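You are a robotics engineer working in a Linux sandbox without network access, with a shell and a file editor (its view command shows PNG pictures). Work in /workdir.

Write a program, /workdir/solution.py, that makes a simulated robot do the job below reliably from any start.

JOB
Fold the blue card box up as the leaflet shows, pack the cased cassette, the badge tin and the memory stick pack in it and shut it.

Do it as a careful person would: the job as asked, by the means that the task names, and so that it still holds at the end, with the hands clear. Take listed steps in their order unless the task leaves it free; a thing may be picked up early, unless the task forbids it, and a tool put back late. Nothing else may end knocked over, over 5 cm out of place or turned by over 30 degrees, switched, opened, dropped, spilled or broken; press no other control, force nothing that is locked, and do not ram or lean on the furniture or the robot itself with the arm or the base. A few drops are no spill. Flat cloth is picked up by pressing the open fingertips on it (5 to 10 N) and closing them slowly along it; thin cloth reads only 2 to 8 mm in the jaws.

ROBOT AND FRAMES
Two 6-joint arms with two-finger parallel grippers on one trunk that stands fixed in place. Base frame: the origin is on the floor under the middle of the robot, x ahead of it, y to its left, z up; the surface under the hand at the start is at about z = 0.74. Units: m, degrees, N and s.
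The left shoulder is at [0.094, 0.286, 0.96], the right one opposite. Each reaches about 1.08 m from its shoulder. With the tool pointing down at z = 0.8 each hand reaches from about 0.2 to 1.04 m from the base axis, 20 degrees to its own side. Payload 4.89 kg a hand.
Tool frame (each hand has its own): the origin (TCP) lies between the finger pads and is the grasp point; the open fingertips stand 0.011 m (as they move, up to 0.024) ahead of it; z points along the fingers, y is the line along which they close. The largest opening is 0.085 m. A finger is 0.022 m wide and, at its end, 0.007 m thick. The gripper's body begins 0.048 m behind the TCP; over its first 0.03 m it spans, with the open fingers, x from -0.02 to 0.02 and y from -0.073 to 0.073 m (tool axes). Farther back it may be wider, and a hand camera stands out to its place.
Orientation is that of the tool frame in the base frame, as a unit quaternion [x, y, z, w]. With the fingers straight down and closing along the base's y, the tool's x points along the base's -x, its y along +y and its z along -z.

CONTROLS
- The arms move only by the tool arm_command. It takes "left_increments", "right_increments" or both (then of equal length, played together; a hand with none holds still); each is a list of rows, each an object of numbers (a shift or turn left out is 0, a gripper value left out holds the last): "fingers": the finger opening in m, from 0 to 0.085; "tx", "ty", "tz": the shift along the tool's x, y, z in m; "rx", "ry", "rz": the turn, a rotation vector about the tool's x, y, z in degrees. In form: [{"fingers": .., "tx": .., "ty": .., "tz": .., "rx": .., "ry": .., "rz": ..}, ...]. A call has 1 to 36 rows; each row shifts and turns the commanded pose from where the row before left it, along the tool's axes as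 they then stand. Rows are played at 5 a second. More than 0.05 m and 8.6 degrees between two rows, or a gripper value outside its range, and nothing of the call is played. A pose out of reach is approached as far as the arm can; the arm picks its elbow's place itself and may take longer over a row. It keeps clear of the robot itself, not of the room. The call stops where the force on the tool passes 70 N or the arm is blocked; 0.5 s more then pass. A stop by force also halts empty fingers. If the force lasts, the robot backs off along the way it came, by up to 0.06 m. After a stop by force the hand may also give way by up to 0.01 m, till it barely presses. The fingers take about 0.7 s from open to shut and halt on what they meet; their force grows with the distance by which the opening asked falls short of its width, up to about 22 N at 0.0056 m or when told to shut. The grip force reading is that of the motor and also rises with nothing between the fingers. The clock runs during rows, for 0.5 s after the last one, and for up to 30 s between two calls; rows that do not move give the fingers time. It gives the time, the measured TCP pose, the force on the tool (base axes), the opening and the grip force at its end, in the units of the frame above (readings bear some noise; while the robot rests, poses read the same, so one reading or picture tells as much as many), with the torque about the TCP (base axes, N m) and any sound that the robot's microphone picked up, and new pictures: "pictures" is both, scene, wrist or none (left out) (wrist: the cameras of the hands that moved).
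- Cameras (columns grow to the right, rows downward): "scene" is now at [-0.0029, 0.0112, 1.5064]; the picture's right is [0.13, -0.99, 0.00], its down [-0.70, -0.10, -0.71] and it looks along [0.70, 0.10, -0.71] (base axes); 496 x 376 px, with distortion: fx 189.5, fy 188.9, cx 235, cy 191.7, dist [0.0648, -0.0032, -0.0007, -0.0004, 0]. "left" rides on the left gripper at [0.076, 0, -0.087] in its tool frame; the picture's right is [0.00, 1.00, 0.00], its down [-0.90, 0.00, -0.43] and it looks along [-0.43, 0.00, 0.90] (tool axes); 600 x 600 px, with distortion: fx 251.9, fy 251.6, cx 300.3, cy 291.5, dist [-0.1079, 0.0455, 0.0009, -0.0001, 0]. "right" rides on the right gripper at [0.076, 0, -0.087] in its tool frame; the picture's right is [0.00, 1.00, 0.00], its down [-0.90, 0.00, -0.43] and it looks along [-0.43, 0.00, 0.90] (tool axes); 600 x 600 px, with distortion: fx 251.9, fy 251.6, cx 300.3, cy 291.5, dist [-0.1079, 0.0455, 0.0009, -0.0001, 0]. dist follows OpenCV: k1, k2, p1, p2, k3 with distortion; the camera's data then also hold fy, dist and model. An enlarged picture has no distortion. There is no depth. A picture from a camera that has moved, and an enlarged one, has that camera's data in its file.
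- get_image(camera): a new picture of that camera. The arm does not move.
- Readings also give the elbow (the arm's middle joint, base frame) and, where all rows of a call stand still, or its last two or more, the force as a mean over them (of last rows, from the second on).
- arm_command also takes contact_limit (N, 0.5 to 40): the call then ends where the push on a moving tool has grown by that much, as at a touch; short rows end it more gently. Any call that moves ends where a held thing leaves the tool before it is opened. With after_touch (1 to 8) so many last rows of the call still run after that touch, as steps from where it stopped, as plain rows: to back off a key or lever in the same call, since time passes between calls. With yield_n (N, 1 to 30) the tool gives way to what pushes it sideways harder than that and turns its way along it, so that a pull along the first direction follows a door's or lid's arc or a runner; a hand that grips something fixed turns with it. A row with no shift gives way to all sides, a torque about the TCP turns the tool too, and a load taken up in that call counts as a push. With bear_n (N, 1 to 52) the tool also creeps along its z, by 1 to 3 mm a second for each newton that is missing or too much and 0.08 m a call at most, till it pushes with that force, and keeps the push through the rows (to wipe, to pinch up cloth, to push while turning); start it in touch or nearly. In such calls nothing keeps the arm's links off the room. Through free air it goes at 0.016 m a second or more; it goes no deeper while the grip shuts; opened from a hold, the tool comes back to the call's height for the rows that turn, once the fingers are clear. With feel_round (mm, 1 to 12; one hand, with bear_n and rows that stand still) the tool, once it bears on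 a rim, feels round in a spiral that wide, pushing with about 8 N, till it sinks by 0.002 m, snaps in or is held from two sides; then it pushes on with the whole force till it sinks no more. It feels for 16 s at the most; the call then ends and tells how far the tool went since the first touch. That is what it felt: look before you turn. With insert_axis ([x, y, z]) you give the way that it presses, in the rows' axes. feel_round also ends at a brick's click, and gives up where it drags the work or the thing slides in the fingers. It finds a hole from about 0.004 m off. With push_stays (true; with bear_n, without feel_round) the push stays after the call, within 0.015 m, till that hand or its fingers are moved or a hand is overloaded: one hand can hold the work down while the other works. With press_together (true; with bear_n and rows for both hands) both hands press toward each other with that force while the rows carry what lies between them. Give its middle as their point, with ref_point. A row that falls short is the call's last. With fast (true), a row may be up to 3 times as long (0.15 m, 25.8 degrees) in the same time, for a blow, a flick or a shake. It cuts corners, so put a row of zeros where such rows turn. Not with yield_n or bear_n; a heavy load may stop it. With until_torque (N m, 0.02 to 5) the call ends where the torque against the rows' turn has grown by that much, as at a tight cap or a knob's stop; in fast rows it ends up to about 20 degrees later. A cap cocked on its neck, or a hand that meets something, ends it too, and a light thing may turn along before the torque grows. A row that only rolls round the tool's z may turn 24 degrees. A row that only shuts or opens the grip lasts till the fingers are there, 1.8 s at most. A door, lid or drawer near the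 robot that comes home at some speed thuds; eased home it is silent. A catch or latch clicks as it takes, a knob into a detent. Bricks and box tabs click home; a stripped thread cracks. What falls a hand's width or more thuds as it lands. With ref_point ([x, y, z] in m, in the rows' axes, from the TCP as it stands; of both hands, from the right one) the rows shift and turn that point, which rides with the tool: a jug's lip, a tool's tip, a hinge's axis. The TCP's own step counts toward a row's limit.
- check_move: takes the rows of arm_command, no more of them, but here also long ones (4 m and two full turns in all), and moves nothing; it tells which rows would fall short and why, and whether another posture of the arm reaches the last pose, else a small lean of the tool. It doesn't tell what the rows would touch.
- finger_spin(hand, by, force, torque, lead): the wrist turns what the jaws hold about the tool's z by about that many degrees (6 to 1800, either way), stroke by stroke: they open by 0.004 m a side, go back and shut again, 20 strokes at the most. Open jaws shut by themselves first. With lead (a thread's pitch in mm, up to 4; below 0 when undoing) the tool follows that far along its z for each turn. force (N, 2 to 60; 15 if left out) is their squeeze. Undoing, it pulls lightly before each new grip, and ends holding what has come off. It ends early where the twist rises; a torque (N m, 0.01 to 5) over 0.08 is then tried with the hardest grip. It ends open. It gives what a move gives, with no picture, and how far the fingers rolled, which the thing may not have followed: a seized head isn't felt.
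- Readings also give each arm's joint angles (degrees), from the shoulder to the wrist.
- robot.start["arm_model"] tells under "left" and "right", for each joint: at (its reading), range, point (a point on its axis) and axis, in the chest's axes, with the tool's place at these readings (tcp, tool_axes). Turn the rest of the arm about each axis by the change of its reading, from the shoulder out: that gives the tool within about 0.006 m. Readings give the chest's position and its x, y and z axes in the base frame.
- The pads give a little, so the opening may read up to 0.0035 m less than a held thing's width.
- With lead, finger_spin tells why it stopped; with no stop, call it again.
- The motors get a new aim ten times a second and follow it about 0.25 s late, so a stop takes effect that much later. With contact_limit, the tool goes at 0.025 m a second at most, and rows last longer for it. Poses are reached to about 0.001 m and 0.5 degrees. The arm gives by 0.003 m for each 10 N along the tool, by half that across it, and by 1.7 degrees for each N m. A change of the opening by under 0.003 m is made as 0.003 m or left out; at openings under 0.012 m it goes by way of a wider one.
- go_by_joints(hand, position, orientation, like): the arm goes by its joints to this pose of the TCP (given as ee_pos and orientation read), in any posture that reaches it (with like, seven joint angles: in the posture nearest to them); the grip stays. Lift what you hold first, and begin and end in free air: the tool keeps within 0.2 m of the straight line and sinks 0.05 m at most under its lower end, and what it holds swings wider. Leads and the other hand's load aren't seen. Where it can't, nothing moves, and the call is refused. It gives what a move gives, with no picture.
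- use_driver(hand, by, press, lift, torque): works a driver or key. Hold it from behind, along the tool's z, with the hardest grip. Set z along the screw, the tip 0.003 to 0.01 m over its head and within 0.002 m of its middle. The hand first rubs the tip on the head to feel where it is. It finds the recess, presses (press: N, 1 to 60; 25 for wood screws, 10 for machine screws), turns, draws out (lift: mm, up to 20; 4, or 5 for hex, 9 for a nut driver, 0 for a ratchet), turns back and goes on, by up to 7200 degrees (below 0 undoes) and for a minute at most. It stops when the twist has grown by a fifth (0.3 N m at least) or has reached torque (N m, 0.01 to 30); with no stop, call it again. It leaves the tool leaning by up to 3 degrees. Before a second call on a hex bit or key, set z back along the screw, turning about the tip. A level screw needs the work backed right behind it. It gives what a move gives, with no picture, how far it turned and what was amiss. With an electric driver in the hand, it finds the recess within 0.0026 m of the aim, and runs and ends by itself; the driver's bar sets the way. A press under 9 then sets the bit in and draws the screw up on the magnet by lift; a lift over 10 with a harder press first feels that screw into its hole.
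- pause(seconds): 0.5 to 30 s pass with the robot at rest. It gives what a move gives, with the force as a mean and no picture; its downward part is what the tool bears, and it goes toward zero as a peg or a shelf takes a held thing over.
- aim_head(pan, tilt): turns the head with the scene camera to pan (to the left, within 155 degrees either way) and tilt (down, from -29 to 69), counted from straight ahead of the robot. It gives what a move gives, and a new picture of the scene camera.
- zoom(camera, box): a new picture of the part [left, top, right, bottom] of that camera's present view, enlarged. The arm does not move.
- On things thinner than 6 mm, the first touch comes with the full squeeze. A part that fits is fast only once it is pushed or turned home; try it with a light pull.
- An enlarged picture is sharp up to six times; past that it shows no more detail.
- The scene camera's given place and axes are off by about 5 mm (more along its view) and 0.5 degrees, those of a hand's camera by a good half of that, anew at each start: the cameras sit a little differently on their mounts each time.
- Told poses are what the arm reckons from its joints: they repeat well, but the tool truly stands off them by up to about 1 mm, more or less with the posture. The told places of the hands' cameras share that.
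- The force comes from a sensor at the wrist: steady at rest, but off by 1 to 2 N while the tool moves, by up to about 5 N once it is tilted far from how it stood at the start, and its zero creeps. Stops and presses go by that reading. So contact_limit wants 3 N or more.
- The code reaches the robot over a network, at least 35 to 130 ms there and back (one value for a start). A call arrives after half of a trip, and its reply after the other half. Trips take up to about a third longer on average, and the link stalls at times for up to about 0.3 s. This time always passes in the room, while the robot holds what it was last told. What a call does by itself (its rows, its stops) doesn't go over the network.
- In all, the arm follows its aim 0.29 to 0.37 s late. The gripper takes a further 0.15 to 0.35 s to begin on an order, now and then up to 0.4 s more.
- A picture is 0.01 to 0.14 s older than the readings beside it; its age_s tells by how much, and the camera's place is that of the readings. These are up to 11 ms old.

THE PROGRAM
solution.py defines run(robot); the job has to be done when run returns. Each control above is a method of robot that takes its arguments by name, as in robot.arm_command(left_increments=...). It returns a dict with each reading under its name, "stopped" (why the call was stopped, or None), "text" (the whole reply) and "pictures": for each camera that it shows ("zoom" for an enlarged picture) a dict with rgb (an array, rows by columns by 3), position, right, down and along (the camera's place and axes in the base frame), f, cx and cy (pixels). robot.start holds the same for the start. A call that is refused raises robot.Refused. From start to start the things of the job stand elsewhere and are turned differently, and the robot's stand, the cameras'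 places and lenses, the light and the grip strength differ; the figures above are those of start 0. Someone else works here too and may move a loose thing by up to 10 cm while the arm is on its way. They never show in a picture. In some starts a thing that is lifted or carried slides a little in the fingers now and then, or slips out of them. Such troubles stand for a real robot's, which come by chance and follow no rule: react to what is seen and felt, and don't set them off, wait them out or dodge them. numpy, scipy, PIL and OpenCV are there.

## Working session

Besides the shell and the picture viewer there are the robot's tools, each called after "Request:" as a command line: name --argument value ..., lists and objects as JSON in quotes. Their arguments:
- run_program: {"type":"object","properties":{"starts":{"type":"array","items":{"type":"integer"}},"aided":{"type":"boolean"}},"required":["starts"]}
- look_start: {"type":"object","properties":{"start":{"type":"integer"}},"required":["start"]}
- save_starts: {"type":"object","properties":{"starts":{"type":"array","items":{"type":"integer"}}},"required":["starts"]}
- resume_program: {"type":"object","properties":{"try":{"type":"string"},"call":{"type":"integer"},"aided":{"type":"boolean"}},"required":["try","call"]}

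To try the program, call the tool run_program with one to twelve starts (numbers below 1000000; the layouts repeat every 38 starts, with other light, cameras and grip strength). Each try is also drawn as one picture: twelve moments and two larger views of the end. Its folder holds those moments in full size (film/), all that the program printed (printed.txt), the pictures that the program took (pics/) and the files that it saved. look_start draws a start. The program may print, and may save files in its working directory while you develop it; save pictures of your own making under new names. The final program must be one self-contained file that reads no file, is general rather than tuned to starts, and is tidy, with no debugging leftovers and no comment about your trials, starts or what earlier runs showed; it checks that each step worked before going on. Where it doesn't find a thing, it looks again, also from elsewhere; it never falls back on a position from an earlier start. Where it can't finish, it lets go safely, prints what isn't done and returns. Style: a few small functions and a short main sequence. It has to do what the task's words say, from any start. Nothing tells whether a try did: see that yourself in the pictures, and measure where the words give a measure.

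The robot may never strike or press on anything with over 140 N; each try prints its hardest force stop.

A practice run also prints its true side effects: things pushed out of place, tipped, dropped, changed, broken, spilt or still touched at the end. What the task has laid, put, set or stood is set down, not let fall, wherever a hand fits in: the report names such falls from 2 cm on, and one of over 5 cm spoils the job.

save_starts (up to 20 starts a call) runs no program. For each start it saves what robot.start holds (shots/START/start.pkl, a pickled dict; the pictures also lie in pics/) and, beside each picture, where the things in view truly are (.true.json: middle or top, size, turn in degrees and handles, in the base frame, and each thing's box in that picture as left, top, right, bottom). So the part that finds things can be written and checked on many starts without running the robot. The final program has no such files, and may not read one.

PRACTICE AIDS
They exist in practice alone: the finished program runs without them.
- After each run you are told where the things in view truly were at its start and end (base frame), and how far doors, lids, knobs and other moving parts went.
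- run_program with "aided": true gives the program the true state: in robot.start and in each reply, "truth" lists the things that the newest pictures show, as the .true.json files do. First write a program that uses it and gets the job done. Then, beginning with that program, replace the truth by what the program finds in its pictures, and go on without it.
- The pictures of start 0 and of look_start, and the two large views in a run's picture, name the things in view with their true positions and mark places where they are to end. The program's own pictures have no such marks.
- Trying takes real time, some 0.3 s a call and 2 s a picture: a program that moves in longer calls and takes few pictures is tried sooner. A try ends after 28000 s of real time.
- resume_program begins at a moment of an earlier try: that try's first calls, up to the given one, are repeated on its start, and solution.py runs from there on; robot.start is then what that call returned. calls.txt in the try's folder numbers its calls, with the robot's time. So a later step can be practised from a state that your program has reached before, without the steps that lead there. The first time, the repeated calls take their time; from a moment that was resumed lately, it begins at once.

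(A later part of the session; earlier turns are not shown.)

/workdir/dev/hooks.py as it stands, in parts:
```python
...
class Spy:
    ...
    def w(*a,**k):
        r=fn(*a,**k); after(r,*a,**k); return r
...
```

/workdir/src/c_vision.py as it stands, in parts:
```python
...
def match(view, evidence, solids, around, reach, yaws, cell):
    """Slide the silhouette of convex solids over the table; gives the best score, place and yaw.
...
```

```bash
cd /workdir; cat > dev/sl.py <<'EOF'
import sys,re,glob
for d in [d for a in sys.argv[1:] for d in sorted(glob.glob('runs/'+a))]:
    print('##',d); row=[]
    for l in open(d+'/full.txt'):
        m=re.search(r'slide_out:\d+ L\[(.*?)\]F\[(.*?)\]w\d+ R\[(.*?)\]F\[(.*?)\]w(\d+)',l)
        if m: f=[float(x) for x in m[4].split(',')]; row.append('%.0f/%s'%(sum(x*x for x in f)**.5,m[5]))
        elif re.match(r'\d+ (slid|caught|drag|FAILED|done|teal|variant)',l):
            print(l.strip()[:90],' '.join(row[1:-2])); row=[]
        elif re.match(r'\d+ (look|LOOK)',l): print('     ',l.strip()[:70]) if 'LOOK' in l else None
EOF
python3 dev/sl.py 096_start124 093_start124 093_start85 089_* 090_* | cut -c1-260
```

```text
## runs/096_start124
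25 caught 290 [ 27.7 294.4] 
26 teal 4405 [ 689.  -571.9] 
94 drag:904 L[3,1,13]F[-0,0,0]w40 R[391,290,300]F[0,0,-0]w85 
95 drag:905 L[3,1,5]F[2,-2,15]w41 R[392,290,300]F[0,0,-0]w85 
96 drag:907 L[7,-61,5]F[0,5,13]w40 R[392,290,300]F[0,1,0]w85 
96 drag [-12.7  53.5] 0 
104 caught 271 [ 24.9 294.4] 
119 drag:904 L[-1,-2,12]F[-1,0,0]w40 R[393,330,300]F[1,0,-0]w85 
120 drag:905 L[-2,-2,5]F[-0,1,14]w41 R[394,330,300]F[0,-0,-0]w85 
121 drag:907 L[-0,-63,5]F[-0,7,16]w40 R[393,330,300]F[0,0,0]w85 
121 drag [-10.1  54.1] 0 
128 caught 281 [ 27.1 294.2] 
155 slid [  3.5 265.5] 84 [-72.7 237.5] 1/2 2/2 3/2 7/3 0/0 0/0 0/0 0/0 1/0 1/0 0/0
162 caught 347 [ 32.3 293.6] 
189 slid [  0.7 265.5] 87 [-52.7 237.5] 3/2 7/3 10/3 15/2 20/3 25/3 30/3 1/0 0/0 0/0 0/0
196 caught 211 [ 37.2 293.7] 
221 slid [ 22.4 265.5] 65 [-32.7 237.5] 0/0 1/0 1/0 1/0 1/0 1/0 0/0 1/0 1/0
228 caught 198 [ 40.6 294.4] 
243 drag:904 L[-1,-2,11]F[-1,1,-0]w40 R[453,401,301]F[0,0,0]w85 
244 drag:905 L[-2,-2,5]F[3,-2,18]w41 R[454,400,301]F[0,0,-0]w85 
245 drag:907 L[-12,-64,5]F[1,8,17]w41 R[454,400,301]F[0,-0,0]w85 
245 drag [ 2.3 55. ] 0 
253 caught 202 [ 40.8 294.1] 
254 teal 6404 [ 688.8 -501.6] 
264 teal 6039 [ 686.1 -561.8] 
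264 FAILED Traceback (most recent call last): 
## runs/093_start124
25 caught 288 [ 27.4 294.1] 
26 teal 4394 [ 689.6 -571.9] 
94 drag:900 L[-2,-0,12]F[-0,0,0]w40 R[392,289,301]F[0,1,-0]w85 
95 drag:901 L[-3,0,5]F[2,-2,16]w40 R[392,289,301]F[0,0,-0]w85 
97 drag:903 L[4,-62,5]F[-2,5,12]w40 R[392,289,301]F[0,0,-0]w85 
97 drag [-12.6  53.5] 0 
104 caught 274 [ 25.  294.3] 
119 drag:900 L[1,-2,12]F[-0,0,-0]w40 R[394,328,300]F[0,0,-0]w85 
120 drag:901 L[1,-2,5]F[2,-3,16]w41 R[394,328,300]F[0,0,-0]w85 
121 drag:903 L[1,-64,5]F[-0,7,14]w40 R[394,328,300]F[0,0,-0]w85 
121 drag [-10.2  54. ] 0 
128 caught 285 [ 28.1 293.9] 
160 slid [  4.3 265.5] 83 [-72.7 237.5] 9/2 13/2 9/2 12/2 21/2 25/2 26/2 29/2 29/2 29/2 30/2 31/2 31/2 33/2 33/2 34/2
167 caught 142 [ 74.  292.6] 
185 slid [ 75.2 265.5] 12 [-62.7 237.5] 4/3 5/3 1/3
192 caught 63 [ 71.7 303.3] 
207 drag:900 L[1,-2,10]F[-1,-0,0]w40 R[363,462,300]F[0,0,0]w85 
208 drag:901 L[-0,-2,5]F[3,1,20]w41 R[364,462,301]F[0,0,0]w85 
209 drag:903 L[26,-57,5]F[-3,8,20]w41 R[363,462,300]F[0,-0,-0]w85 
209 drag [-21.3  50.7] 0 
217 caught 0 
218 teal 5590 [ 656.  -519.7] 
228 teal 5500 [ 687.6 -567.9] 
286 drag:900 L[2,1,14]F[-1,0,-0]w40 R[-10,435,171]F[0,0,0]w0 
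287 drag:901 L[2,1,5]F[1,-1,12]w40 R[-9,435,171]F[-0,0,0]w0 
288 drag:903 L[43,-119,5]F[-2,7,12]w40 R[-10,435,171]F[-0,-0,0]w0 
288 drag [-34.3 104.5] 0 
294 drag:900 L[-2,-0,13]F[-1,0,-1]w40 R[-4,430,170]F[0,-0,-0]w0 
295 drag:901 L[-2,0,5]F[3,-1,17]w41 R[-3,430,170]F[-0,-0,-0]w0 
296 drag:903 L[45,-113,4]F[-4,25,13]w40 R[-4,430,170]F[-0,-0,0]w0 
296 drag [-41.  102.1] 0 
302 drag:900 L[-0,1,14]F[-1,0,-0]w40 R[-23,427,171]F[-0,0,0]w0 
303 drag:901 L[-0,1,5]F[2,-1,14]w41 R[-23,427,171]F[-1,-0,-0]w0 
304 drag:903 L[38,-106,5]F[-4,23,13]w40 R[-23,428,171]F[-0,0,-0]w0 
304 drag [-29.7  97.3] 0 
310 drag:900 L[0,1,13]F[-1,-0,-1]w40 R[-34,432,170]F[0,-0,0]w0 
311 drag:901 L[-0,1,5]F[3,-1,15]w41 R[-33,432,170]F[0,-0,0]w0 
312 drag:903 L[33,-101,5]F[-5,18,12]w41 R[-34,432,170]F[-0,-0,-0]w0 
312 drag [-23.9  93.6] 0 
318 drag:900 L[1,0,14]F[-0,0,-1]w40 R[-35,430,170]F[-0,-0,0]w0 
319 drag:901 L[0,0,5]F[2,-0,12]w41 R[-34,430,170]F[-0,-0,0]w0 
320 drag:903 L[33,-101,5]F[-4,18,12]w40 R[-35,431,170]F[-0,-0,1]w0 
320 drag [-22.5  92.7] 0 
326 drag:900 L[-1,-0,14]F[-0,0,-0]w40 R[-38,432,170]F[-0,-0,0]w0 
327 drag:901 L[-1,-1,5]F[3,-1,13]w41 R[-37,432,171]F[-0,-0,0]w0 
328 drag:903 L[31,-101,5]F[-4,19,10]w40 R[-37,432,170]F[-0,-1,0]w0 
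328 drag [-21.1  91.9] 0 
334 drag:900 L[-0,1,15]F[-0,0,-1]w40 R[-37,432,170]F[-0,0,0]w0 
335 drag:901 L[-1,1,5]F[3,-0,12]w40 R[-37,432,171]F[-0,0,1]w0 
336 drag:903 L[30,-98,5]F[-3,17,11]w40 R[-37,432,170]F[-1,-0,0]w0 
336 drag [-19.8  91. ] 0 
342 drag:900 L[1,0,13]F[-0,0,-1]w40 R[-38,433,170]F[-0,-0,1]w0 
343 drag:901 L[1,-0,5]F[2,2,14]w41 R[-38,433,170]F[-0,0,0]w0 
344 drag:903 L[30,-99,5]F[-4,18,14]w41 R[-38,433,170]F[-0,0,0]w0 
344 drag [-19.5  91. ] 0 
350 drag:900 L[-0,1,15]F[0,-0,-0]w40 R[-38,433,170]F[-0,-1,0]w0 
351 drag:901 L[-1,0,5]F[3,-0,12]w41 R[-38,433,170]F[-0,-1,1]w0 
352 drag:903 L[28,-99,5]F[-5,16,11]w40 R[-38,433,170]F[-0,-0,0]w0 
352 drag [-18.9  90.7] 0 
358 drag:900 L[0,0,14]F[-0,-0,-0]w40 R[-40,433,169]F[-0,-1,1]w0 
359 drag:901 L[-0,0,5]F[2,-1,12]w41 R[-40,433,169]F[-0,-0,0]w0 
360 drag:903 L[28,-98,5]F[-4,17,13]w40 R[-40,433,169]F[-0,-1,0]w0 
360 drag [-18.3  90.3] 0 
366 drag:900 L[-0,-1,12]F[-0,-0,-0]w40 R[-40,434,171]F[-0,-0,0]w0 
367 drag:901 L[-1,-1,5]F[4,-1,16]w41 R[-40,434,171]F[-0,-0,1]w0 
368 drag:903 L[28,-99,5]F[-3,17,13]w40 R[-41,433,171]F[0,-0,0]w0 
368 drag [-17.7  90.1] 0 
374 drag:900 L[-1,1,15]F[-0,0,-0]w40 R[-42,434,170]F[-0,-0,0]w0 
375 drag:901 L[-1,0,5]F[2,-0,10]w40 R[-41,434,171]F[-1,0,0]w0 
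376 drag:903 L[28,-98,5]F[-3,16,11]w40 R[-42,434,170]F[-0,-0,0]w0 
376 drag [-17.4  89.9] 0 
382 drag:900 L[1,0,15]F[-0,0,-0]w40 R[-42,434,170]F[0,-0,1]w0 
383 drag:901 L[0,0,5]F[3,-1,11]w40 R[-42,434,170]F[0,-0,0]w0 
384 drag:903 L[28,-98,5]F[-2,16,11]w40 R[-42,434,170]F[-1,-0,0]w0 
384 drag [-17.   89.8] 0 
390 drag:900 L[-1,0,13]F[-0,0,-1]w40 R[-45,435,170]F[-0,-0,1]w0 
391 drag:901 L[-1,-0,5]F[1,-1,13]w40 R[-45,435,170]F[0,-0,0]w0 
392 drag:903 L[26,-97,5]F[-3,17,13]w40 R[-45,435,170]F[0,-0,0]w0 
392 drag [-16.2  89.2] 0 
398 drag:900 L[-0,0,14]F[-1,1,-1]w40 R[-45,434,170]F[-0,-0,1]w0 
399 drag:901 L[-0,-0,5]F[4,-1,14]w41 R[-45,434,170]F[-0,-0,0]w0 
400 drag:903 L[27,-97,5]F[-5,16,13]w41 R[-45,434,170]F[-1,-1,1]w0 
400 drag [-16.   89.3] 0 
406 drag:900 L[-0,1,14]F[-0,0,-1]w40 R[-45,436,170]F[-0,-0,0]w0 
407 drag:901 L[-1,1,5]F[3,-1,12]w41 R[-45,436,170]F[-0,-0,0]w0 
408 drag:903 L[25,-96,5]F[-2,15,13]w40 R[-45,436,170]F[0,-1,0]w0 
408 drag [-15.6  89.1] 0 
414 drag:900 L[-1,1,13]F[-0,-0,-1]w40 R[-42,435,170]F[-0,-1,0]w0 
415 drag:901 L[-1,1,5]F[0,1,13]w40 R[-42,435,170]F[-0,-1,0]w0 
416 drag:903 L[25,-97,5]F[-3,16,14]w40 R[-42,435,170]F[-1,-1,0]w0 
416 drag [-15.2  88.9] 0 
422 drag:900 L[-2,0,13]F[-1,1,-1]w40 R[-42,435,170]F[0,-0,0]w0 
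423 drag:901 L[-2,0,5]F[3,-0,14]w41 R[-41,435,170]F[0,-1,0]w0 
424 drag:903 L[23,-97,5]F[-4,15,13]w41 R[-42,435,170]F[-1,-1,1]w0 
424 drag [-15.   88.8] 0 
430 drag:900 L[-0,1,13]F[-1,-0,-1]w40 R[-42,435,169]F[-0,-1,0]w0 
431 drag:901 L[-1,0,5]F[3,-0,14]w41 R[-42,435,169]F[-0,-1,0]w0 
432 drag:903 L[25,-97,5]F[-3,16,14]w41 R[-42,435,169]F[-0,-1,1]w0 
432 drag [-14.8  88.7] 0 
438 drag:900 L[2,0,14]F[-1,0,-0]w40 R[-43,435,170]F[-0,-0,0]w0 
439 drag:901 L[2,0,5]F[2,-1,13]w40 R[-43,435,170]F[-0,-1,0]w0 
440 drag:903 L[25,-97,5]F[-3,17,13]w41 R[-43,435,170]F[-1,-1,0]w0 
440 drag [-14.4  88.6] 0 
446 drag:900 L[1,0,15]F[-1,0,0]w40 R[-43,435,170]F[0,-0,0]w0 
447 drag:901 L[-0,-0,5]F[2,-1,12]w40 R[-43,435,171]F[-0,-0,0]w0 
448 drag:903 L[24,-97,5]F[-4,16,12]w40 R[-43,435,170]F[-0,-1,-0]w0 
448 drag [-14.2  88.5] 0 
454 drag:900 L[1,0,15]F[-0,-0,-0]w40 R[-43,435,170]F[-0,-1,0]w0 
455 drag:901 L[1,0,5]F[2,-0,12]w40 R[-43,436,170]F[-0,-0,0]w0 
456 drag:903 L[25,-97,5]F[-4,16,13]w41 R[-43,436,170]F[-1,-1,0]w0 
456 drag [-13.9  88.5] 0 
462 drag:900 L[-0,1,14]F[-0,-0,-1]w40 R[-44,436,170]F[-0,-0,-0]w0 
463 drag:901 L[-0,1,5]F[3,-1,12]w40 R[-44,436,170]F[-1,-0,-0]w0 
464 drag:903 L[25,-97,5]F[-3,14,12]w40 R[-44,436,170]F[-1,-0,-0]w0 
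464 drag [-13.9  88.5] 0 
470 drag:900 L[-1,1,13]F[-1,0,-0]w40 R[-43,437,170]F[-0,0,0]w0 
471 drag:901 L[-2,1,5]F[3,-1,14]w41 R[-43,437,170]F[-0,0,0]w0 
472 drag:903 L[23,-97,5]F[-3,14,14]w40 R[-43,437,170]F[-1,-0,0]w0 
472 drag [-13.6  88.5] 0 
478 drag:900 L[-1,1,14]F[-0,-0,0]w40 R[-44,436,170]F[-0,-0,1]w0 
479 drag:901 L[-2,1,5]F[2,-0,12]w40 R[-44,436,170]F[-0,-0,1]w0 
480 drag:903 L[23,-97,5]F[-4,14,11]w40 R[-44,437,170]F[-0,-1,1]w0 
480 drag [-13.4  88.3] 0 
486 drag:900 L[1,0,14]F[-1,0,-0]w40 R[-43,437,170]F[-0,-0,0]w0 
487 drag:901 L[0,-0,5]F[3,-0,13]w41 R[-43,437,170]F[0,-0,1]w0 
488 drag:903 L[22,-97,5]F[-3,15,13]w41 R[-43,437,170]F[-1,-1,0]w0 
488 drag [-13.2  88.4] 0 
494 drag:900 L[-1,1,15]F[-1,0,-0]w40 R[-45,435,170]F[-0,-0,0]w0 
495 drag:901 L[-1,0,5]F[2,-0,11]w40 R[-44,435,171]F[-1,-0,1]w0 
496 drag:903 L[22,-97,5]F[-3,15,12]w40 R[-44,435,171]F[-0,-1,0]w0 
496 drag [-13.2  88.3] 0 
502 drag:900 L[-1,1,15]F[-1,-0,-1]w40 R[-45,435,170]F[-0,-0,0]w0 
503 drag:901 L[-1,1,5]F[2,-0,10]w40 R[-44,435,170]F[-1,-0,-0]w0 
504 drag:903 L[23,-96,5]F[-2,15,11]w40 R[-45,435,170]F[-0,-0,-0]w0 
504 drag [-13.3  88.3] 0 
510 drag:900 L[-1,1,15]F[-1,0,-1]w40 R[-44,437,170]F[-0,0,0]w0 
511 drag:901 L[-1,1,5]F[2,-0,11]w40 R[-44,437,170]F[0,-0,-0]w0 
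512 drag:903 L[23,-97,5]F[-2,14,12]w40 R[-44,437,170]F[-0,-1,1]w0 
512 drag [-13.   88.3] 0 
518 drag:900 L[-1,-2,14]F[-1,0,-0]w40 R[-45,437,170]F[-0,-1,0]w0 
519 drag:901 L[-1,-2,5]F[3,-0,13]w41 R[-45,437,170]F[0,-1,0]w0 
520 drag:903 L[22,-99,5]F[-3,16,10]w40 R[-45,437,170]F[-0,-1,0]w0 
520 drag [-12.9  88.1] 0 
526 drag:900 L[0,1,15]F[-1,0,0]w40 R[-45,435,170]F[-0,-0,0]w0 
527 drag:901 L[-0,1,5]F[2,-0,12]w40 R[-45,436,170]F[0,-0,0]w0 
528 drag:903 L[23,-96,5]F[-3,14,10]w40 R[-45,436,170]F[0,-1,0]w0 
528 drag [-12.5  88. ] 0 
534 drag:900 L[2,1,14]F[-1,-0,-0]w40 R[-46,432,170]F[-0,-1,-0]w0 
535 drag:901 L[2,1,5]F[2,-1,12]w41 R[-45,432,170]F[-0,-0,0]w0 
536 drag:903 L[23,-96,5]F[-3,14,12]w40 R[-45,432,170]F[0,-1,-0]w0 
536 drag [-12.2  88. ] 0 
542 drag:900 L[1,1,14]F[-0,-0,0]w40 R[-46,432,171]F[-1,-0,0]w0 
543 drag:901 L[1,1,5]F[3,-1,13]w41 R[-46,432,171]F[-0,-1,0]w0 
544 drag:903 L[23,-96,5]F[-3,16,13]w40 R[-46,432,171]F[-1,-1,0]w0 
544 drag [-12.1  88. ] 0 
550 drag:900 L[2,0,13]F[-0,-0,-0]w40 R[-46,433,170]F[-1,0,0]w0 
551 drag:901 L[2,-0,5]F[2,-1,14]w41 R[-45,433,170]F[-1,0,0]w0 
552 drag:903 L[23,-97,5]F[-2,15,13]w40 R[-46,434,170]F[-1,-0,0]w0 
552 drag [-11.9  88. ] 0 
558 drag:900 L[0,0,14]F[-1,-0,-0]w40 R[-45,432,170]F[-0,-0,0]w0 
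559 drag:901 L[0,-0,5]F[3,-1,13]w40 R[-45,433,170]F[-1,-0,-0]w0 
560 drag:903 L[22,-97,5]F[-2,15,12]w40 R[-45,432,170]F[-0,-0,0]w0 
560 drag [-11.9  87.9] 0 
566 drag:900 L[1,1,13]F[-0,-0,-0]w40 R[-46,432,170]F[0,0,-0]w0 
567 drag:901 L[0,0,5]F[3,-1,16]w41 R[-46,432,170]F[-0,0,-0]w0 
568 drag:903 L[22,-97,5]F[-3,14,12]w40 R[-46,432,170]F[-0,-1,-0]w0 
568 drag [-11.7  87.9] 0 
574 drag:900 L[1,0,15]F[-1,-0,-1]w40 R[-42,434,170]F[-0,-0,1]w0 
575 drag:901 L[1,-0,5]F[-0,-1,11]w40 R[-42,434,170]F[0,0,1]w0 
576 drag:903 L[23,-97,5]F[-3,15,11]w40 R[-42,434,170]F[-0,-1,0]w0 
576 drag [-11.7  87.8] 0 
582 drag:900 L[2,1,14]F[-1,-0,-1]w40 R[-42,432,170]F[0,-0,0]w0 
583 drag:901 L[2,1,5]F[2,-1,15]w41 R[-42,432,170]F[-0,-1,1]w0 
584 drag:903 L[23,-96,5]F[-4,15,14]w41 R[-42,433,170]F[-0,-0,0]w0 
584 drag [-11.4  87.7] 0 
590 drag:900 L[0,1,13]F[-1,-0,-1]w40 R[-43,432,170]F[-0,-0,0]w0 
591 drag:901 L[-1,1,5]F[2,-1,14]w41 R[-42,432,170]F[-1,0,0]w0 
592 drag:903 L[20,-96,5]F[-3,14,13]w41 R[-43,433,170]F[-0,-0,0]w0 
592 drag [-11.3  87.8] 0 
598 drag:900 L[-2,1,14]F[-0,-0,-1]w40 R[-43,433,170]F[-0,-0,0]w0 
599 drag:901 L[-2,1,5]F[2,-1,14]w41 R[-42,433,170]F[0,-0,0]w0 
600 drag:903 L[20,-96,5]F[-2,13,13]w40 R[-43,433,170]F[-0,-0,-0]w0 
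600 drag [-11.1  87.5] 0 
605 FAILED Traceback (most recent call last): 
## runs/093_start85
25 caught 820 [-88.2 238.5] 
26 teal 4442 [ 691.5 -521.5] 
94 drag:900 L[1,-2,10]F[1,0,0]w40 R[224,420,300]F[0,-0,-0]w85 
95 drag:901 L[-1,-2,5]F[2,-1,18]w32 R[225,420,300]F[1,-0,-0]w85 
96 drag:903 L[39,-49,5]F[-4,7,15]w40 R[224,420,300]F[1,0,-1]w85 
96 drag [-20.4  51.1] 0 
103 caught 751 [-88.5 245.8] 
129 slid [-44.6 265.5] 43 [ 92.7 237.5] 18/8 18/8 16/8 18/8 18/8 19/8 20/8 20/8 21/9 25/9 31/8
136 caught 376 [-104.1  237.3] 
158 slid [-75.9 265.5] 12 [ 92.7 237.5] 11/10 19/10 25/10 30/10 32/11 30/10 34/10
165 caught 235 [-95.8 261.1] 
189 slid [-74.  265.5] 14 [ 92.7 237.5] 11/9 14/9 18/9 20/10 23/10 30/10 35/10
196 caught 494 [-85.  266.2] 
223 slid [-93.3 213.3] 46 [-65.3 123. ] 8/30 9/30 11/29 15/28 14/8 10/7 9/7 10/7 10/7 11/7 13/7
230 caught 169 [-89.2 275.4] 
254 slid [-93.3 245.8] 13 [-65.3 123. ] 12/7 15/8 15/7 20/7 23/8 21/7 28/7
261 caught 75 [-78.3 283.5] 
262 teal 4616 [ 730.9 -598.4] 
272 teal 4648 [ 708.3 -538.2] 
272 FAILED Traceback (most recent call last): 
## runs/089_start47
25 caught 834 [-88.5 239.1] 
29 teal 4461 [0. 0.] T [0. 0.][0. 0. 0. 0. 0.] 
30 caught 828 [-88.8 239.4] 
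34 teal 4470 [-0.3 -0.1] T [0. 0.][0. 0. 0. 0. 0.] 
102 drag:896 L[-0,-1,12]F[-0,-1,1]w40 R[223,419,300]F[-1,-0,-0]w85 
103 drag:897 L[-1,-2,5]F[2,-3,16]w42 R[223,420,300]F[-1,-0,-0]w85 
105 drag:899 L[39,-49,5]F[-2,-0,14]w41 R[223,420,300]F[-1,-0,-1]w85 
105 drag [-20.   51.2] 0 
112 caught 801 [-87.9 244.3] 
116 teal 4853 [-3.9 14.5] T [-3. 11.][ 6.  3.  1. 28.  6.] 
148 caught 503 [-94.8 251.3] 16/8 18/9 26/9 29/9 32/9 35/10 35/10 28/8 13/8 15/8
152 teal 4392 [27.   1.5] T [29.  2.][27. 37. 21. 36. 43.] 
167 drag:896 L[4,1,14]F[-1,-1,2]w40 R[305,363,300]F[-0,0,-1]w85 
168 drag:897 L[3,1,5]F[2,-0,15]w41 R[305,363,300]F[-1,1,-1]w85 
170 drag:899 L[11,-61,5]F[1,6,14]w41 R[305,363,300]F[-1,0,-1]w85 
170 drag [-6.5 54.6] 0 
177 caught 512 [-96.  241.1] 
181 teal 4697 [15.  23.2] T [17. 17.][23. 31. 22. 42. 32.] 
189 FAILED ide_out 
189 FAILED in free_blank Trouble('an arm was stopped: stopped in row 17 (left hand): the f 
## runs/089_start48
25 caught 285 [ 27.5 294.8] 
29 teal 4452 [0. 0.] T [0. 0.][0. 0. 0. 0. 0.] 
30 caught 288 [ 27.2 294.7] 
34 teal 4443 [ 0.1 -0. ] T [0. 0.][0. 0. 0. 0. 0.] 
125 drag:896 L[3,-2,11]F[1,0,1]w40 R[395,286,299]F[0,0,1]w85 
126 drag:897 L[3,-1,5]F[4,-2,18]w41 R[395,286,300]F[0,0,1]w85 
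128 drag:899 L[6,-63,5]F[6,3,15]w41 R[395,286,300]F[0,-0,0]w85 
128 drag [-13.   53.5] 0 
135 caught 263 [ 25.3 295.1] 
139 teal 5140 [-1.3 19.5] T [-1. 12.][ 6.  3.  1. 47.  7.] 
154 drag:896 L[4,-0,10]F[1,1,2]w40 R[399,325,300]F[-1,1,1]w85 
155 drag:897 L[3,-0,5]F[4,-3,21]w42 R[399,325,300]F[-1,1,1]w85 
157 drag:899 L[2,-61,5]F[2,7,15]w40 R[399,325,300]F[1,-0,1]w85 
157 drag [-11.3  53.8] 0 
164 caught 281 [ 27.9 294.3] 
168 teal 6039 [-6.1 48.6] T [-5. 29.][  7.   3.   2. 104.  24.] 
202 caught 13 [ 75.3 309.2] 8/4 13/3 21/3 28/3 27/3 24/3 17/3 1/3 0/3 1/3
206 teal 5787 [-43.6  54.9] T [-35.  36.][  8.   6.   7. 157.  60.] 
248 drag:896 L[1,-1,14]F[2,0,1]w40 R[399,391,300]F[-0,0,0]w85 
249 drag:897 L[-0,-0,5]F[2,1,15]w41 R[400,391,300]F[-1,-0,0]w85 
250 drag:899 L[7,-62,5]F[1,6,14]w41 R[399,391,300]F[-0,-0,1]w85 
250 drag [-15.1  52.9] 0 
257 caught 0 
261 teal 5847 [-43.2  54.2] T [-35.  36.][  8.   6.   7. 157.  60.] 
266 teal 5857 [-43.4  54.3] T [-35.  36.][  8.   6.   7. 157.  60.] 
279 teal 5831 [ 1.3 13. ] T [ 12. -14.][42. 50. 54. 66. 10.] 
281 done t=538 
## runs/089_start51
25 caught 1029 [-53.8 259.9] 
29 teal 4457 [0. 0.] T [0. 0.][0. 0. 0. 0. 0.] 
30 caught 1031 [-53.8 260.3] 
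34 teal 4454 [ 0.2 -0.2] T [0. 0.][0. 0. 0. 0. 0.] 
112 drag:896 L[1,0,13]F[1,-1,1]w40 R[344,361,300]F[-0,-0,1]w85 
113 drag:897 L[0,0,5]F[3,-2,13]w41 R[345,361,300]F[-0,-0,1]w85 
114 drag:899 L[33,-53,5]F[-2,4,12]w40 R[344,361,300]F[-0,-0,0]w85 
114 drag [-19.1  51.6] 0 
121 caught 957 [-49.7 262.8] 
125 teal 4784 [-6.1 23.7] T [-3. 21.][11.  6.  6. 41. 36.] 
140 drag:896 L[3,0,11]F[-0,-1,1]w40 R[338,388,300]F[-0,0,1]w85 
141 drag:897 L[2,0,5]F[2,-2,16]w41 R[338,388,300]F[-0,0,1]w85 
142 drag:899 L[30,-55,5]F[-3,6,17]w41 R[338,388,299]F[0,0,1]w85 
142 drag [-16.1  52.6] 0 
149 caught 941 [-49.9 263.8] 
153 teal 5357 [-9.  41.4] T [-5. 32.][11.  6.  6. 85. 46.] 
184 caught 377 [-57.2 282.7] 9/2 13/2 16/2 19/2 24/2 30/2 32/3 34/3 35/3 27/2
188 teal 5269 [29.1 34.4] T [29. 31.][39. 30.  5. 63. 56.] 
203 drag:896 L[-1,-2,12]F[-0,0,1]w40 R[428,319,300]F[-1,-0,1]w85 
204 drag:897 L[-2,-1,5]F[3,-3,16]w39 R[429,319,300]F[-1,-0,0]w85 
206 drag:899 L[-12,-61,5]F[2,5,15]w42 R[429,319,300]F[-1,-0,1]w85 
206 drag [ 3.2 54.9] 0 
213 caught 378 [-57.4 281.7] 
217 teal 5635 [25.5 54.5] T [24. 44.][40. 30.  6. 93. 57.] 
244 caught 226 [-54.6 294. ] 23/4 31/4 35/4 36/4
248 teal 5782 [35.9 60.9] T [34. 48.][ 40.  30.   7. 128.  70.] 
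290 drag:896 L[1,-2,13]F[-1,-1,1]w40 R[496,248,300]F[-0,-0,1]w85 
291 drag:897 L[1,-1,5]F[2,-4,15]w40 R[496,248,300]F[-0,-0,1]w85 
293 drag:899 L[-40,-47,5]F[4,1,14]w40 R[496,248,300]F[-1,1,0]w85 
293 drag [19.9 51.3] 0 
300 caught 271 [-53.1 292.4] 
304 teal 6115 [33.8 76.6] T [32. 61.][ 44.  33.  14. 136.  81.] 
319 drag:896 L[-3,-2,14]F[0,-1,1]w40 R[493,332,301]F[0,-0,1]w85 
320 drag:897 L[-3,-2,5]F[2,-2,12]w41 R[493,332,301]F[-0,-0,1]w85 
321 drag:899 L[-34,-56,5]F[1,4,11]w41 R[493,332,301]F[-0,-0,1]w85 
321 drag [15.2 52.8] 0 
328 caught 311 [-53.3 291. ] 
332 teal 6206 [ 32.9 104.2] T [31. 87.][ 59.  46.  33. 152. 105.] 
359 caught 218 [-55.  295.5] 13/4 26/4 33/5 31/5 36/6
363 teal 6186 [ 52.4 121.7] T [ 50. 109.][ 92.  74.  35. 190. 127.] 
405 drag:896 L[1,-0,13]F[-1,-1,1]w40 R[549,306,300]F[-0,-0,0]w85 
406 drag:897 L[1,0,5]F[-0,-2,15]w41 R[550,306,300]F[-0,-0,0]w85 
407 drag:899 L[-44,-47,5]F[2,-1,20]w31 R[550,306,300]F[-0,0,1]w85 
407 drag [22.8 50. ] 0 
418 teal 6265 [ 51.  130.5] T [ 49. 119.][100.  84.  37. 194. 142.] 
431 teal 6344 [22.4 59.3] T [19. 47.][ 39.  14.  28. 111.  81.] 
444 teal 6040 [ 0.5 10.8] T [-3. -4.][33. 36. 69. 59. 62.] 
444 FAILED Traceback (most recent call last): 
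444 FAILED in free_blank Trouble('the shirt does not come off the blank') 
## runs/090_start47
25 caught 821 [-88.5 239.2] 
26 teal 4450 [0. 0.] T 
27 caught 824 [-88.1 239.4] 
28 teal 4460 [-0.3  0.3] T 
29 drag:896 L[0,1,13]F[-1,-0,1]w40 R[225,420,300]F[-1,0,-1]w85 
30 drag:897 L[-1,1,5]F[3,-2,16]w33 R[225,420,300]F[-1,0,-1]w85 
31 drag:899 L[39,-47,5]F[-3,4,12]w41 R[225,420,300]F[-1,0,-0]w85 
31 drag [-20.3  51.1] 0 
38 caught 793 [-88.  243.8] 
79 caught 384 [-98.2 247.3] 16/7 18/7 19/7 20/7 18/7 20/7 21/7 22/8 19/8 18/8 19/8 22/8 23/8 26/8 30/8 32/9 28/9 32/9 34/9
103 caught 494 [-93.7 248.5] 0/0 1/0
      129 LOOK FAILED 0.45 792.0,-189.4,-180.4 T(786,-191,180,1)
      133 LOOK FAILED 0.44 792.0,-189.4,-180.0 T(786,-191,180,1)
      137 LOOK FAILED 0.44 792.0,-189.4,-180.0 T(786,-191,180,1)
      141 LOOK FAILED 0.45 792.0,-189.4,-180.0 T(786,-191,180,1)
141 FAILED Traceback (most recent call last): 1/0 2/0 2/0 1/0
141 FAILED in free_blank Trouble('the box is not to be seen in the shape that it should ha 
## runs/090_start51
25 caught 1033 [-53.8 260. ] 
26 teal 4474 [0. 0.] T 
27 caught 1026 [-53.6 259.9] 
28 teal 4466 [-0. -0.] T 
29 drag:896 L[2,2,13]F[-0,-1,0]w40 R[344,360,300]F[0,0,0]w85 
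30 drag:897 L[1,2,5]F[2,-2,12]w40 R[344,360,300]F[0,0,1]w85 
31 drag:899 L[34,-52,5]F[-2,4,11]w40 R[344,360,300]F[0,-0,0]w85 
31 drag [-19.1  51.6] 0 
38 caught 961 [-49.8 262.7] 
86 caught 467 [-72.5 262.6] 10/8 11/8 11/8 15/8 16/8 17/8 20/8 21/8 20/8 21/8 22/8 23/8 21/8 21/8 18/8 21/9 18/9 19/9 20/9 22/9 21/8 25/8 26/8 27/8 31/8 35/8
124 caught 148 [-64.3 294.8] 13/10 8/7 11/6 17/6 23/5 27/4 26/4 35/5 36/5 22/4 30/5 34/6 34/6 32/6
125 teal 3896 [122.4 -29.2] T 
126 drag:896 L[2,0,12]F[0,-1,0]w40 R[470,238,299]F[-0,0,1]w85 
127 drag:897 L[2,0,5]F[3,-2,13]w41 R[470,238,299]F[-0,1,1]w85 
128 drag:899 L[17,-59,5]F[-1,5,12]w41 R[470,238,299]F[-0,0,1]w85 
128 drag [-16.9  52.3] 0 
135 caught 640 [-48.4 283.1] 
136 teal 4211 [122.5 -25.2] T 
137 drag:896 L[7,-14,123]F[0,-0,0]w40 R[489,216,299]F[-0,0,0]w85 
138 drag:897 L[1,-1,5]F[1,-0,9]w40 R[489,216,299]F[-0,0,0]w85 
139 drag:899 L[12,-61,5]F[-1,5,11]w41 R[489,216,299]F[-1,0,0]w85 
139 drag [-15.9  52.7] 0 
146 caught 679 [-46.  282.4] 
147 teal 4513 [117.6 -11.7] T 
148 drag:896 L[-1,-1,13]F[-1,0,1]w40 R[482,239,300]F[-1,-0,1]w85 
149 drag:897 L[-1,-1,5]F[1,-2,14]w41 R[482,239,300]F[-1,-0,1]w85 
150 drag:899 L[14,-61,5]F[-1,5,12]w41 R[482,240,300]F[-0,-0,0]w85 
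150 drag [-17.8  52. ] 0 
157 caught 533 [-54.5 281.9] 
158 teal 4807 [113.5  11.2] T 
159 drag:896 L[1,-2,9]F[-0,-1,1]w40 R[472,281,300]F[-0,-0,0]w85 
160 drag:897 L[-0,-2,5]F[3,-3,17]w42 R[473,281,300]F[-0,-0,0]w85 
162 drag:899 L[13,-60,5]F[-1,4,12]w41 R[472,281,299]F[-0,0,0]w85 
162 drag [-16.1  52.6] 0 
169 caught 367 [-72.6 273.6] 
170 teal 4957 [111.3  39.2] T 
171 drag:896 L[-0,-0,14]F[-1,-0,0]w40 R[461,322,300]F[-1,-0,1]w85 
172 drag:897 L[-2,-1,5]F[1,-2,15]w47 R[461,322,300]F[-0,-0,1]w85 
173 drag:899 L[7,-62,5]F[-0,6,13]w39 R[461,322,299]F[-1,-0,1]w85 
173 drag [-10.8  53.9] 0 
180 caught 372 [-72.7 271.9] 
221 teal 4531 [158.   72.8] T 11/8 8/7 14/7 17/7 20/7 18/7 14/7 17/7 18/7 11/7 11/7 13/7 16/7 18/7 25/7 30/7
231 teal 3862 [72.1 11.8] T 
241 teal 3673 [-2.7 -4. ] T 
241 FAILED Traceback (most recent call last): 
241 FAILED in free_blank Trouble('the shirt does not come off the blank') 
```

```bash
cd /workdir; sed -n '69,167p' dev/exp_base.py | cut -c1-210; for r in 080 081 082 084 085 087 088; do echo "# $r: $(sed -n '/^def exp/,/^def [a-z]/p' runs/${r}_*/solution.py | head -8 | cut -c1-200)"; done
```

```text
def lift_test(b,hold_uv,pinch_uv,angle,hover,path,opening=60,zpinch=CARD,fmax=40,lean=12,shots=()):
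    arms=b.arms; F=b.frame
    line=Frame(F.point(*pinch_uv),F.yaw+angle)
    hold=b.square(*F.point(*hold_uv)[:2]).tip(0,0,CARD+5,attitude(-90,35,200),0)
    arms.move({LEFT:[raised(hold,60),raised(hold,hover)]})
    held=attitude(90,lean,0)
    at=lambda u,v,z,o=None:line.tip(u,v,z,held,o,0)
    arms.move({RIGHT:[at(0,0,140,opening),at(0,0,60)]}); z=arms.force(RIGHT)
    arms.move({RIGHT:at(0,0,zpinch)},step=5); log('down',fs(b,z))
    arms.grip(RIGHT,0); log('pinched',fs(b,z))
    for k,p in enumerate(path):
        safe(arms.move,{RIGHT:at(*p)},step=3); log(fs(b,z))
        if k in shots: side(b,'s%d'%k,line.origin)
        if np.linalg.norm(arms.force(RIGHT)-z)>fmax or arms.opening(RIGHT)<0.7 or np.linalg.norm(arms.force(LEFT))>58: break
    side(b,'a',line.origin)
    return at,z,hold
def bite_test(b,hold_uv,pinch_uv,angle,path,opening=80,hold_force=52,fmax=52,spin=0,lean=8,shots=(),zp=3):
    arms=b.arms; F=b.frame
    line=Frame(F.point(*pinch_uv),F.yaw+angle)
    hold=b.square(*F.point(*hold_uv)[:2]).tip(0,0,CARD+5,attitude(-90,35,200),0)
    arms.move({LEFT:raised(hold,60)})
    arms.press(LEFT,hold,20)
    held=attitude(spin,lean,0)
    at=lambda u,v,z,o=None:line.tip(u,v,z,held,o,0)
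    arms.move({RIGHT:[at(0,0,160,opening),at(0,0,80)]}); z=arms.force(RIGHT)
    arms.move({RIGHT:at(0,0,zp-6)},step=5,limit=18); log('down',fs(b,z))
    arms.move({RIGHT:[at(0,0,zp+k,o) for k,o in ((-6,70),(-5,60),(-3,50),(-2,40),(-1,30),(0,20),(0,10),(0,0),(0,0),(0,0))]}); log('pinched',fs(b,z))
    arms.move({RIGHT:at(0,0,10)},step=5)
    arms.push(LEFT,arms.aim[LEFT],-Z,hold_force-20); log('held',fs(b,z))
    for k,p in enumerate(path):
        safe(arms.move,{RIGHT:at(*p)},step=3); log(fs(b,z))
        if k in shots: side(b,'s%d'%k,line.origin)
        if np.linalg.norm(arms.force(RIGHT)-z)>fmax or arms.opening(RIGHT)<0.7 or np.linalg.norm(arms.force(LEFT))>64: break
    side(b,'a',line.origin)
    return at,z,hold
def finish(b,at,back=0):
    arms=b.arms
    arms.move({RIGHT:at(back,0,15)},step=8); arms.grip(RIGHT,80); arms.lift(RIGHT,900); arms.lift(LEFT,900); b.look(); hmap(b,'b'); maps('ab')
def peel_test(b,pinch_uv,hold_uv,hover,zs,opening=55,fmax=50,shots=(),lean=55):
    arms=b.arms; F=b.frame; p=F.point(*pinch_uv); a=p-shoulder(p)
    line=Frame(p,np.degrees(np.arctan2(a[1],a[0]))); h=line.local(F.point(*hold_uv))
    at=lambda u,v,z,l,o=None:line.tip(u,v,z,attitude(0,l,0),o,0)
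    hold=lambda back,z:line.tip(h[0]-back,h[1],z+CARD+FINGER*sin(35),attitude(-90,35,180),WIDE)
    arms.move({LEFT:hold(90,70),RIGHT:[at(0,0,160,5,opening),at(0,0,70,5)]}); z=arms.force(RIGHT)
    arms.move({RIGHT:at(0,0,CARD-3,5)},step=5); log('down',fs(b,z))
    arms.move({RIGHT:[at(0,0,CARD-o/20,5,o) for o in range(opening-10,-1,-9)]}); arms.grip(RIGHT,0); log('pinched',fs(b,z))
    arms.move({RIGHT:[at(0,0,20,5),at(5,0,35,lean)]},step=5); z=arms.force(RIGHT)*0+z; log('leaned',fs(b,z))
    arms.move({LEFT:[hold(50,45),hold(0,40)]},step=10); arms.move({LEFT:hold(0,hover)},step=4); log('held',fs(b,z))
    out=[]
    for k,zz in enumerate(zs):
        safe(arms.move,{RIGHT:at(h[0]+8,h[1],zz,lean)},step=3); T=np.linalg.norm(arms.force(RIGHT)-z)
        out.append('%d:%.0f/%.0f/w%.1f'%(zz,T,np.linalg.norm(arms.force(LEFT)),arms.opening(RIGHT)))
        if k in shots: side(b,'s%d'%k,line.origin)
        if T>fmax or arms.opening(RIGHT)<0.7 or np.linalg.norm(arms.force(LEFT))>60: break
    log(*out); side(b,'a',line.origin)
    arms.move({RIGHT:at(h[0]+25,h[1],50,lean)},step=6); arms.move({LEFT:[hold(0,40),hold(60,70)]},step=10)
    arms.move({RIGHT:at(10,0,20,5)},step=8); arms.grip(RIGHT,70); arms.lift(RIGHT,900); b.look(); b.stand_off(); cmap(b,'b')
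def level_test(b,seam_uv,angle,bite,hold_back,tmax=50,travel_max=170,hold_force=56,opening=70,wig=25):
    arms=b.arms; F=b.frame; line=Frame(F.point(*seam_uv),F.yaw+angle); way=line.axes[:,0]
    hold=b.square(*line.point(-hold_back,0)[:2]).tip(0,0,CARD+3,attitude(-90,20,200))
    jaws=lambda t,z,o=None,a=0:line.tip(bite+t,a,z,attitude(0,8,0),o,0)
    arms.move({LEFT:raised(hold,90),RIGHT:jaws(0,160,opening)}); arms.press(LEFT,hold,20)
    arms.move({RIGHT:jaws(0,80)}); zero=arms.force(RIGHT)
    arms.move({RIGHT:jaws(0,-4)},step=5,limit=14); log('down',fs(b,zero))
    arms.move({RIGHT:[jaws(0,3-o/11,o) for o in range(opening-10,-1,-10)]}); arms.grip(RIGHT,0); log('pinched',fs(b,zero))
    arms.move({RIGHT:jaws(0,8)},step=5); arms.push(LEFT,arms.aim[LEFT],-Z,hold_force-20)
    t,out,top,side_=0,[],0,1; L0=arms.fingertip(LEFT)
    for k in range(45):
        T=(zero-arms.force(RIGHT))@way; top=max(top,T); a=0
        if arms.opening(RIGHT)<0.7 or t>travel_max or (top>20 and T<4): break
        if T>tmax-8: side_=-side_; a=wig*side_; t+=(tmax-T)/3
        else: t+=np.clip((tmax+4-T)/2,3,14)
        safe(arms.move,{RIGHT:jaws(t,7,None,a)},step=4)
        out.append('%.0f%s:%.0f'%(t,' <>'[int(np.sign(a))].strip(),(zero-arms.force(RIGHT))@way)+('(w%.0f L%.0f,%.0f)'%(arms.opening(RIGHT),arms.force(LEFT)@way,arms.force(LEFT)[2]) if k%4==0 else ''))
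        if np.linalg.norm(arms.force(LEFT))>67: break
    log(*out); side(b,'a',line.point(40,0))
    arms.move({RIGHT:jaws(max(t-70,0),15)},step=6); arms.grip(RIGHT,WIDE); arms.lift(RIGHT,880); arms.move({LEFT:raised(hold,8)},step=3)
    b.look(); b.stand_off(); cmap(b,'b')
def along_test(b,anchor,pinch,hold_uv,sgn=1,tmax=45,rmax=190,hold_force=48,opening=70,az_end=0,z=8,spin=0):
    arms=b.arms; F=b.frame; line=Frame(F.point(*anchor),F.yaw+(0 if sgn>0 else 180)); way=line.axes[:,0]
    p=line.local(F.point(*pinch)); r=np.linalg.norm(p[:2]); az=np.degrees(np.arctan2(p[1],p[0]))
    hold=b.square(*F.point(*hold_uv)[:2]).tip(0,0,CARD+5,attitude(-90,35,200))
    jaws=lambda r,a,z,o=None:line.tip(r*cos(a),r*sin(a),z,attitude(spin,8,az),o,0)
    arms.move({RIGHT:[jaws(r,az,160,opening),jaws(r,az,80)]}); zero=arms.force(RIGHT)
    arms.move({RIGHT:jaws(r,az,-4)},step=5,limit=18); log('down',fs(b,zero))
    arms.move({RIGHT:[jaws(r,az,2-o/11,o) for o in range(opening-10,-1,-10)]}); arms.grip(RIGHT,0); log('pinched',fs(b,zero))
    arms.move({RIGHT:[jaws(r,az,z+2)]+[jaws(r,a,z+2) for a in np.linspace(az,az_end,6)]},step=8)
    arms.move({LEFT:raised(hold,70)}); arms.press(LEFT,hold,hold_force); log('held',fs(b,zero))
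    out,top=[],0
    for k in range(45):
        T=np.linalg.norm((zero-arms.force(RIGHT))[:2]); top=max(top,T)
        if arms.opening(RIGHT)<0.7 or r>rmax or (top>15 and T<3) or T>tmax: break
        r+=np.clip((tmax+4-T)/4,3,10)
        safe(arms.move,{RIGHT:jaws(r,az_end,z)},step=3)
        out.append('%.0f:%.0f'%(r,np.linalg.norm((zero-arms.force(RIGHT))[:2]))+('(w%.0f L%.0f,%.0f)'%(arms.opening(RIGHT),arms.force(LEFT)@way,arms.force(LEFT)[2]) if k%4==0 else ''))
        if np.linalg.norm(arms.force(LEFT))>67: break
    log(*out); cmap(b,'a')
    arms.move({RIGHT:jaws(max(r-20,0),az_end,15)},step=6); arms.grip(RIGHT,WIDE); arms.lift(RIGHT,880); arms.move({LEFT:raised(hold,8)},step=3)
    b.look(); b.stand_off(); cmap(b,'b')
# 080: def exp(b):
    at,z,hold=bite_test(b,(35,205),(48,352),90,[(u,0,9) for u in range(10,150,8)],spin=180)
    finish(b,at,60)
# 081: def exp(b):
    arms=b.arms; arms.take_stock(); arms.grip(RIGHT,80); arms.lift(RIGHT,900); arms.lift(LEFT,800)
    arms.move({RIGHT:b.square(680,-560).tip(0,0,160,attitude(90))}); hmap(b,'c')
    at,z,hold=bite_test(b,(35,205),(35,345),90,[(u,0,7) for u in range(10,150,7)],spin=0,opening=70,zp=2)
    finish(b,at,60); maps('cab')
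# 082: def exp(b):
    arms=b.arms
    at,z,hold=bite_test(b,(35,205),(48,352),90,[(110,0,12)],spin=0,hold_force=22)
    arms.grip(RIGHT,80); arms.lift(RIGHT,900); arms.lift(LEFT,800); hmap(b,'c'); log('second')
    at,z,hold=bite_test(b,(35,205),(35,345),90,[(u,0,7) for u in range(10,150,7)],spin=0,opening=70,zp=2)
    finish(b,at,60); maps('cab')
# 084: def exp(b):
    peel_test(b,(-44,203),(-47,220),3,range(45,180,7),shots=(2,))
    maps(['s2','a','b'])
# 085: def exp(b):
    b.arms.take_stock(); b.box.update(x=689.7,y=-249.1,yaw=-183.3)
    b.stand_off()
    level_test(b,(-50,265),90,72,190)
    maps('ab')
# 087: def exp(b):
    log(b.arms.reply['text'][:900])
    b.arms.take_stock()
    log(state())
    b.arms.grip(RIGHT,WIDE); b.arms.lift(RIGHT,880); b.arms.lift(LEFT,880)
    b.stand_off(); b.search_box(350, range(0,360,3)); b.look(); b.stand_off(); cmap(b,'a'); hmap(b,'b'); maps('ab')
# 088: def exp(b):
    refind(b)
    along_test(b,(33,266),(38,335),(-5,245))
    maps('cab')
```

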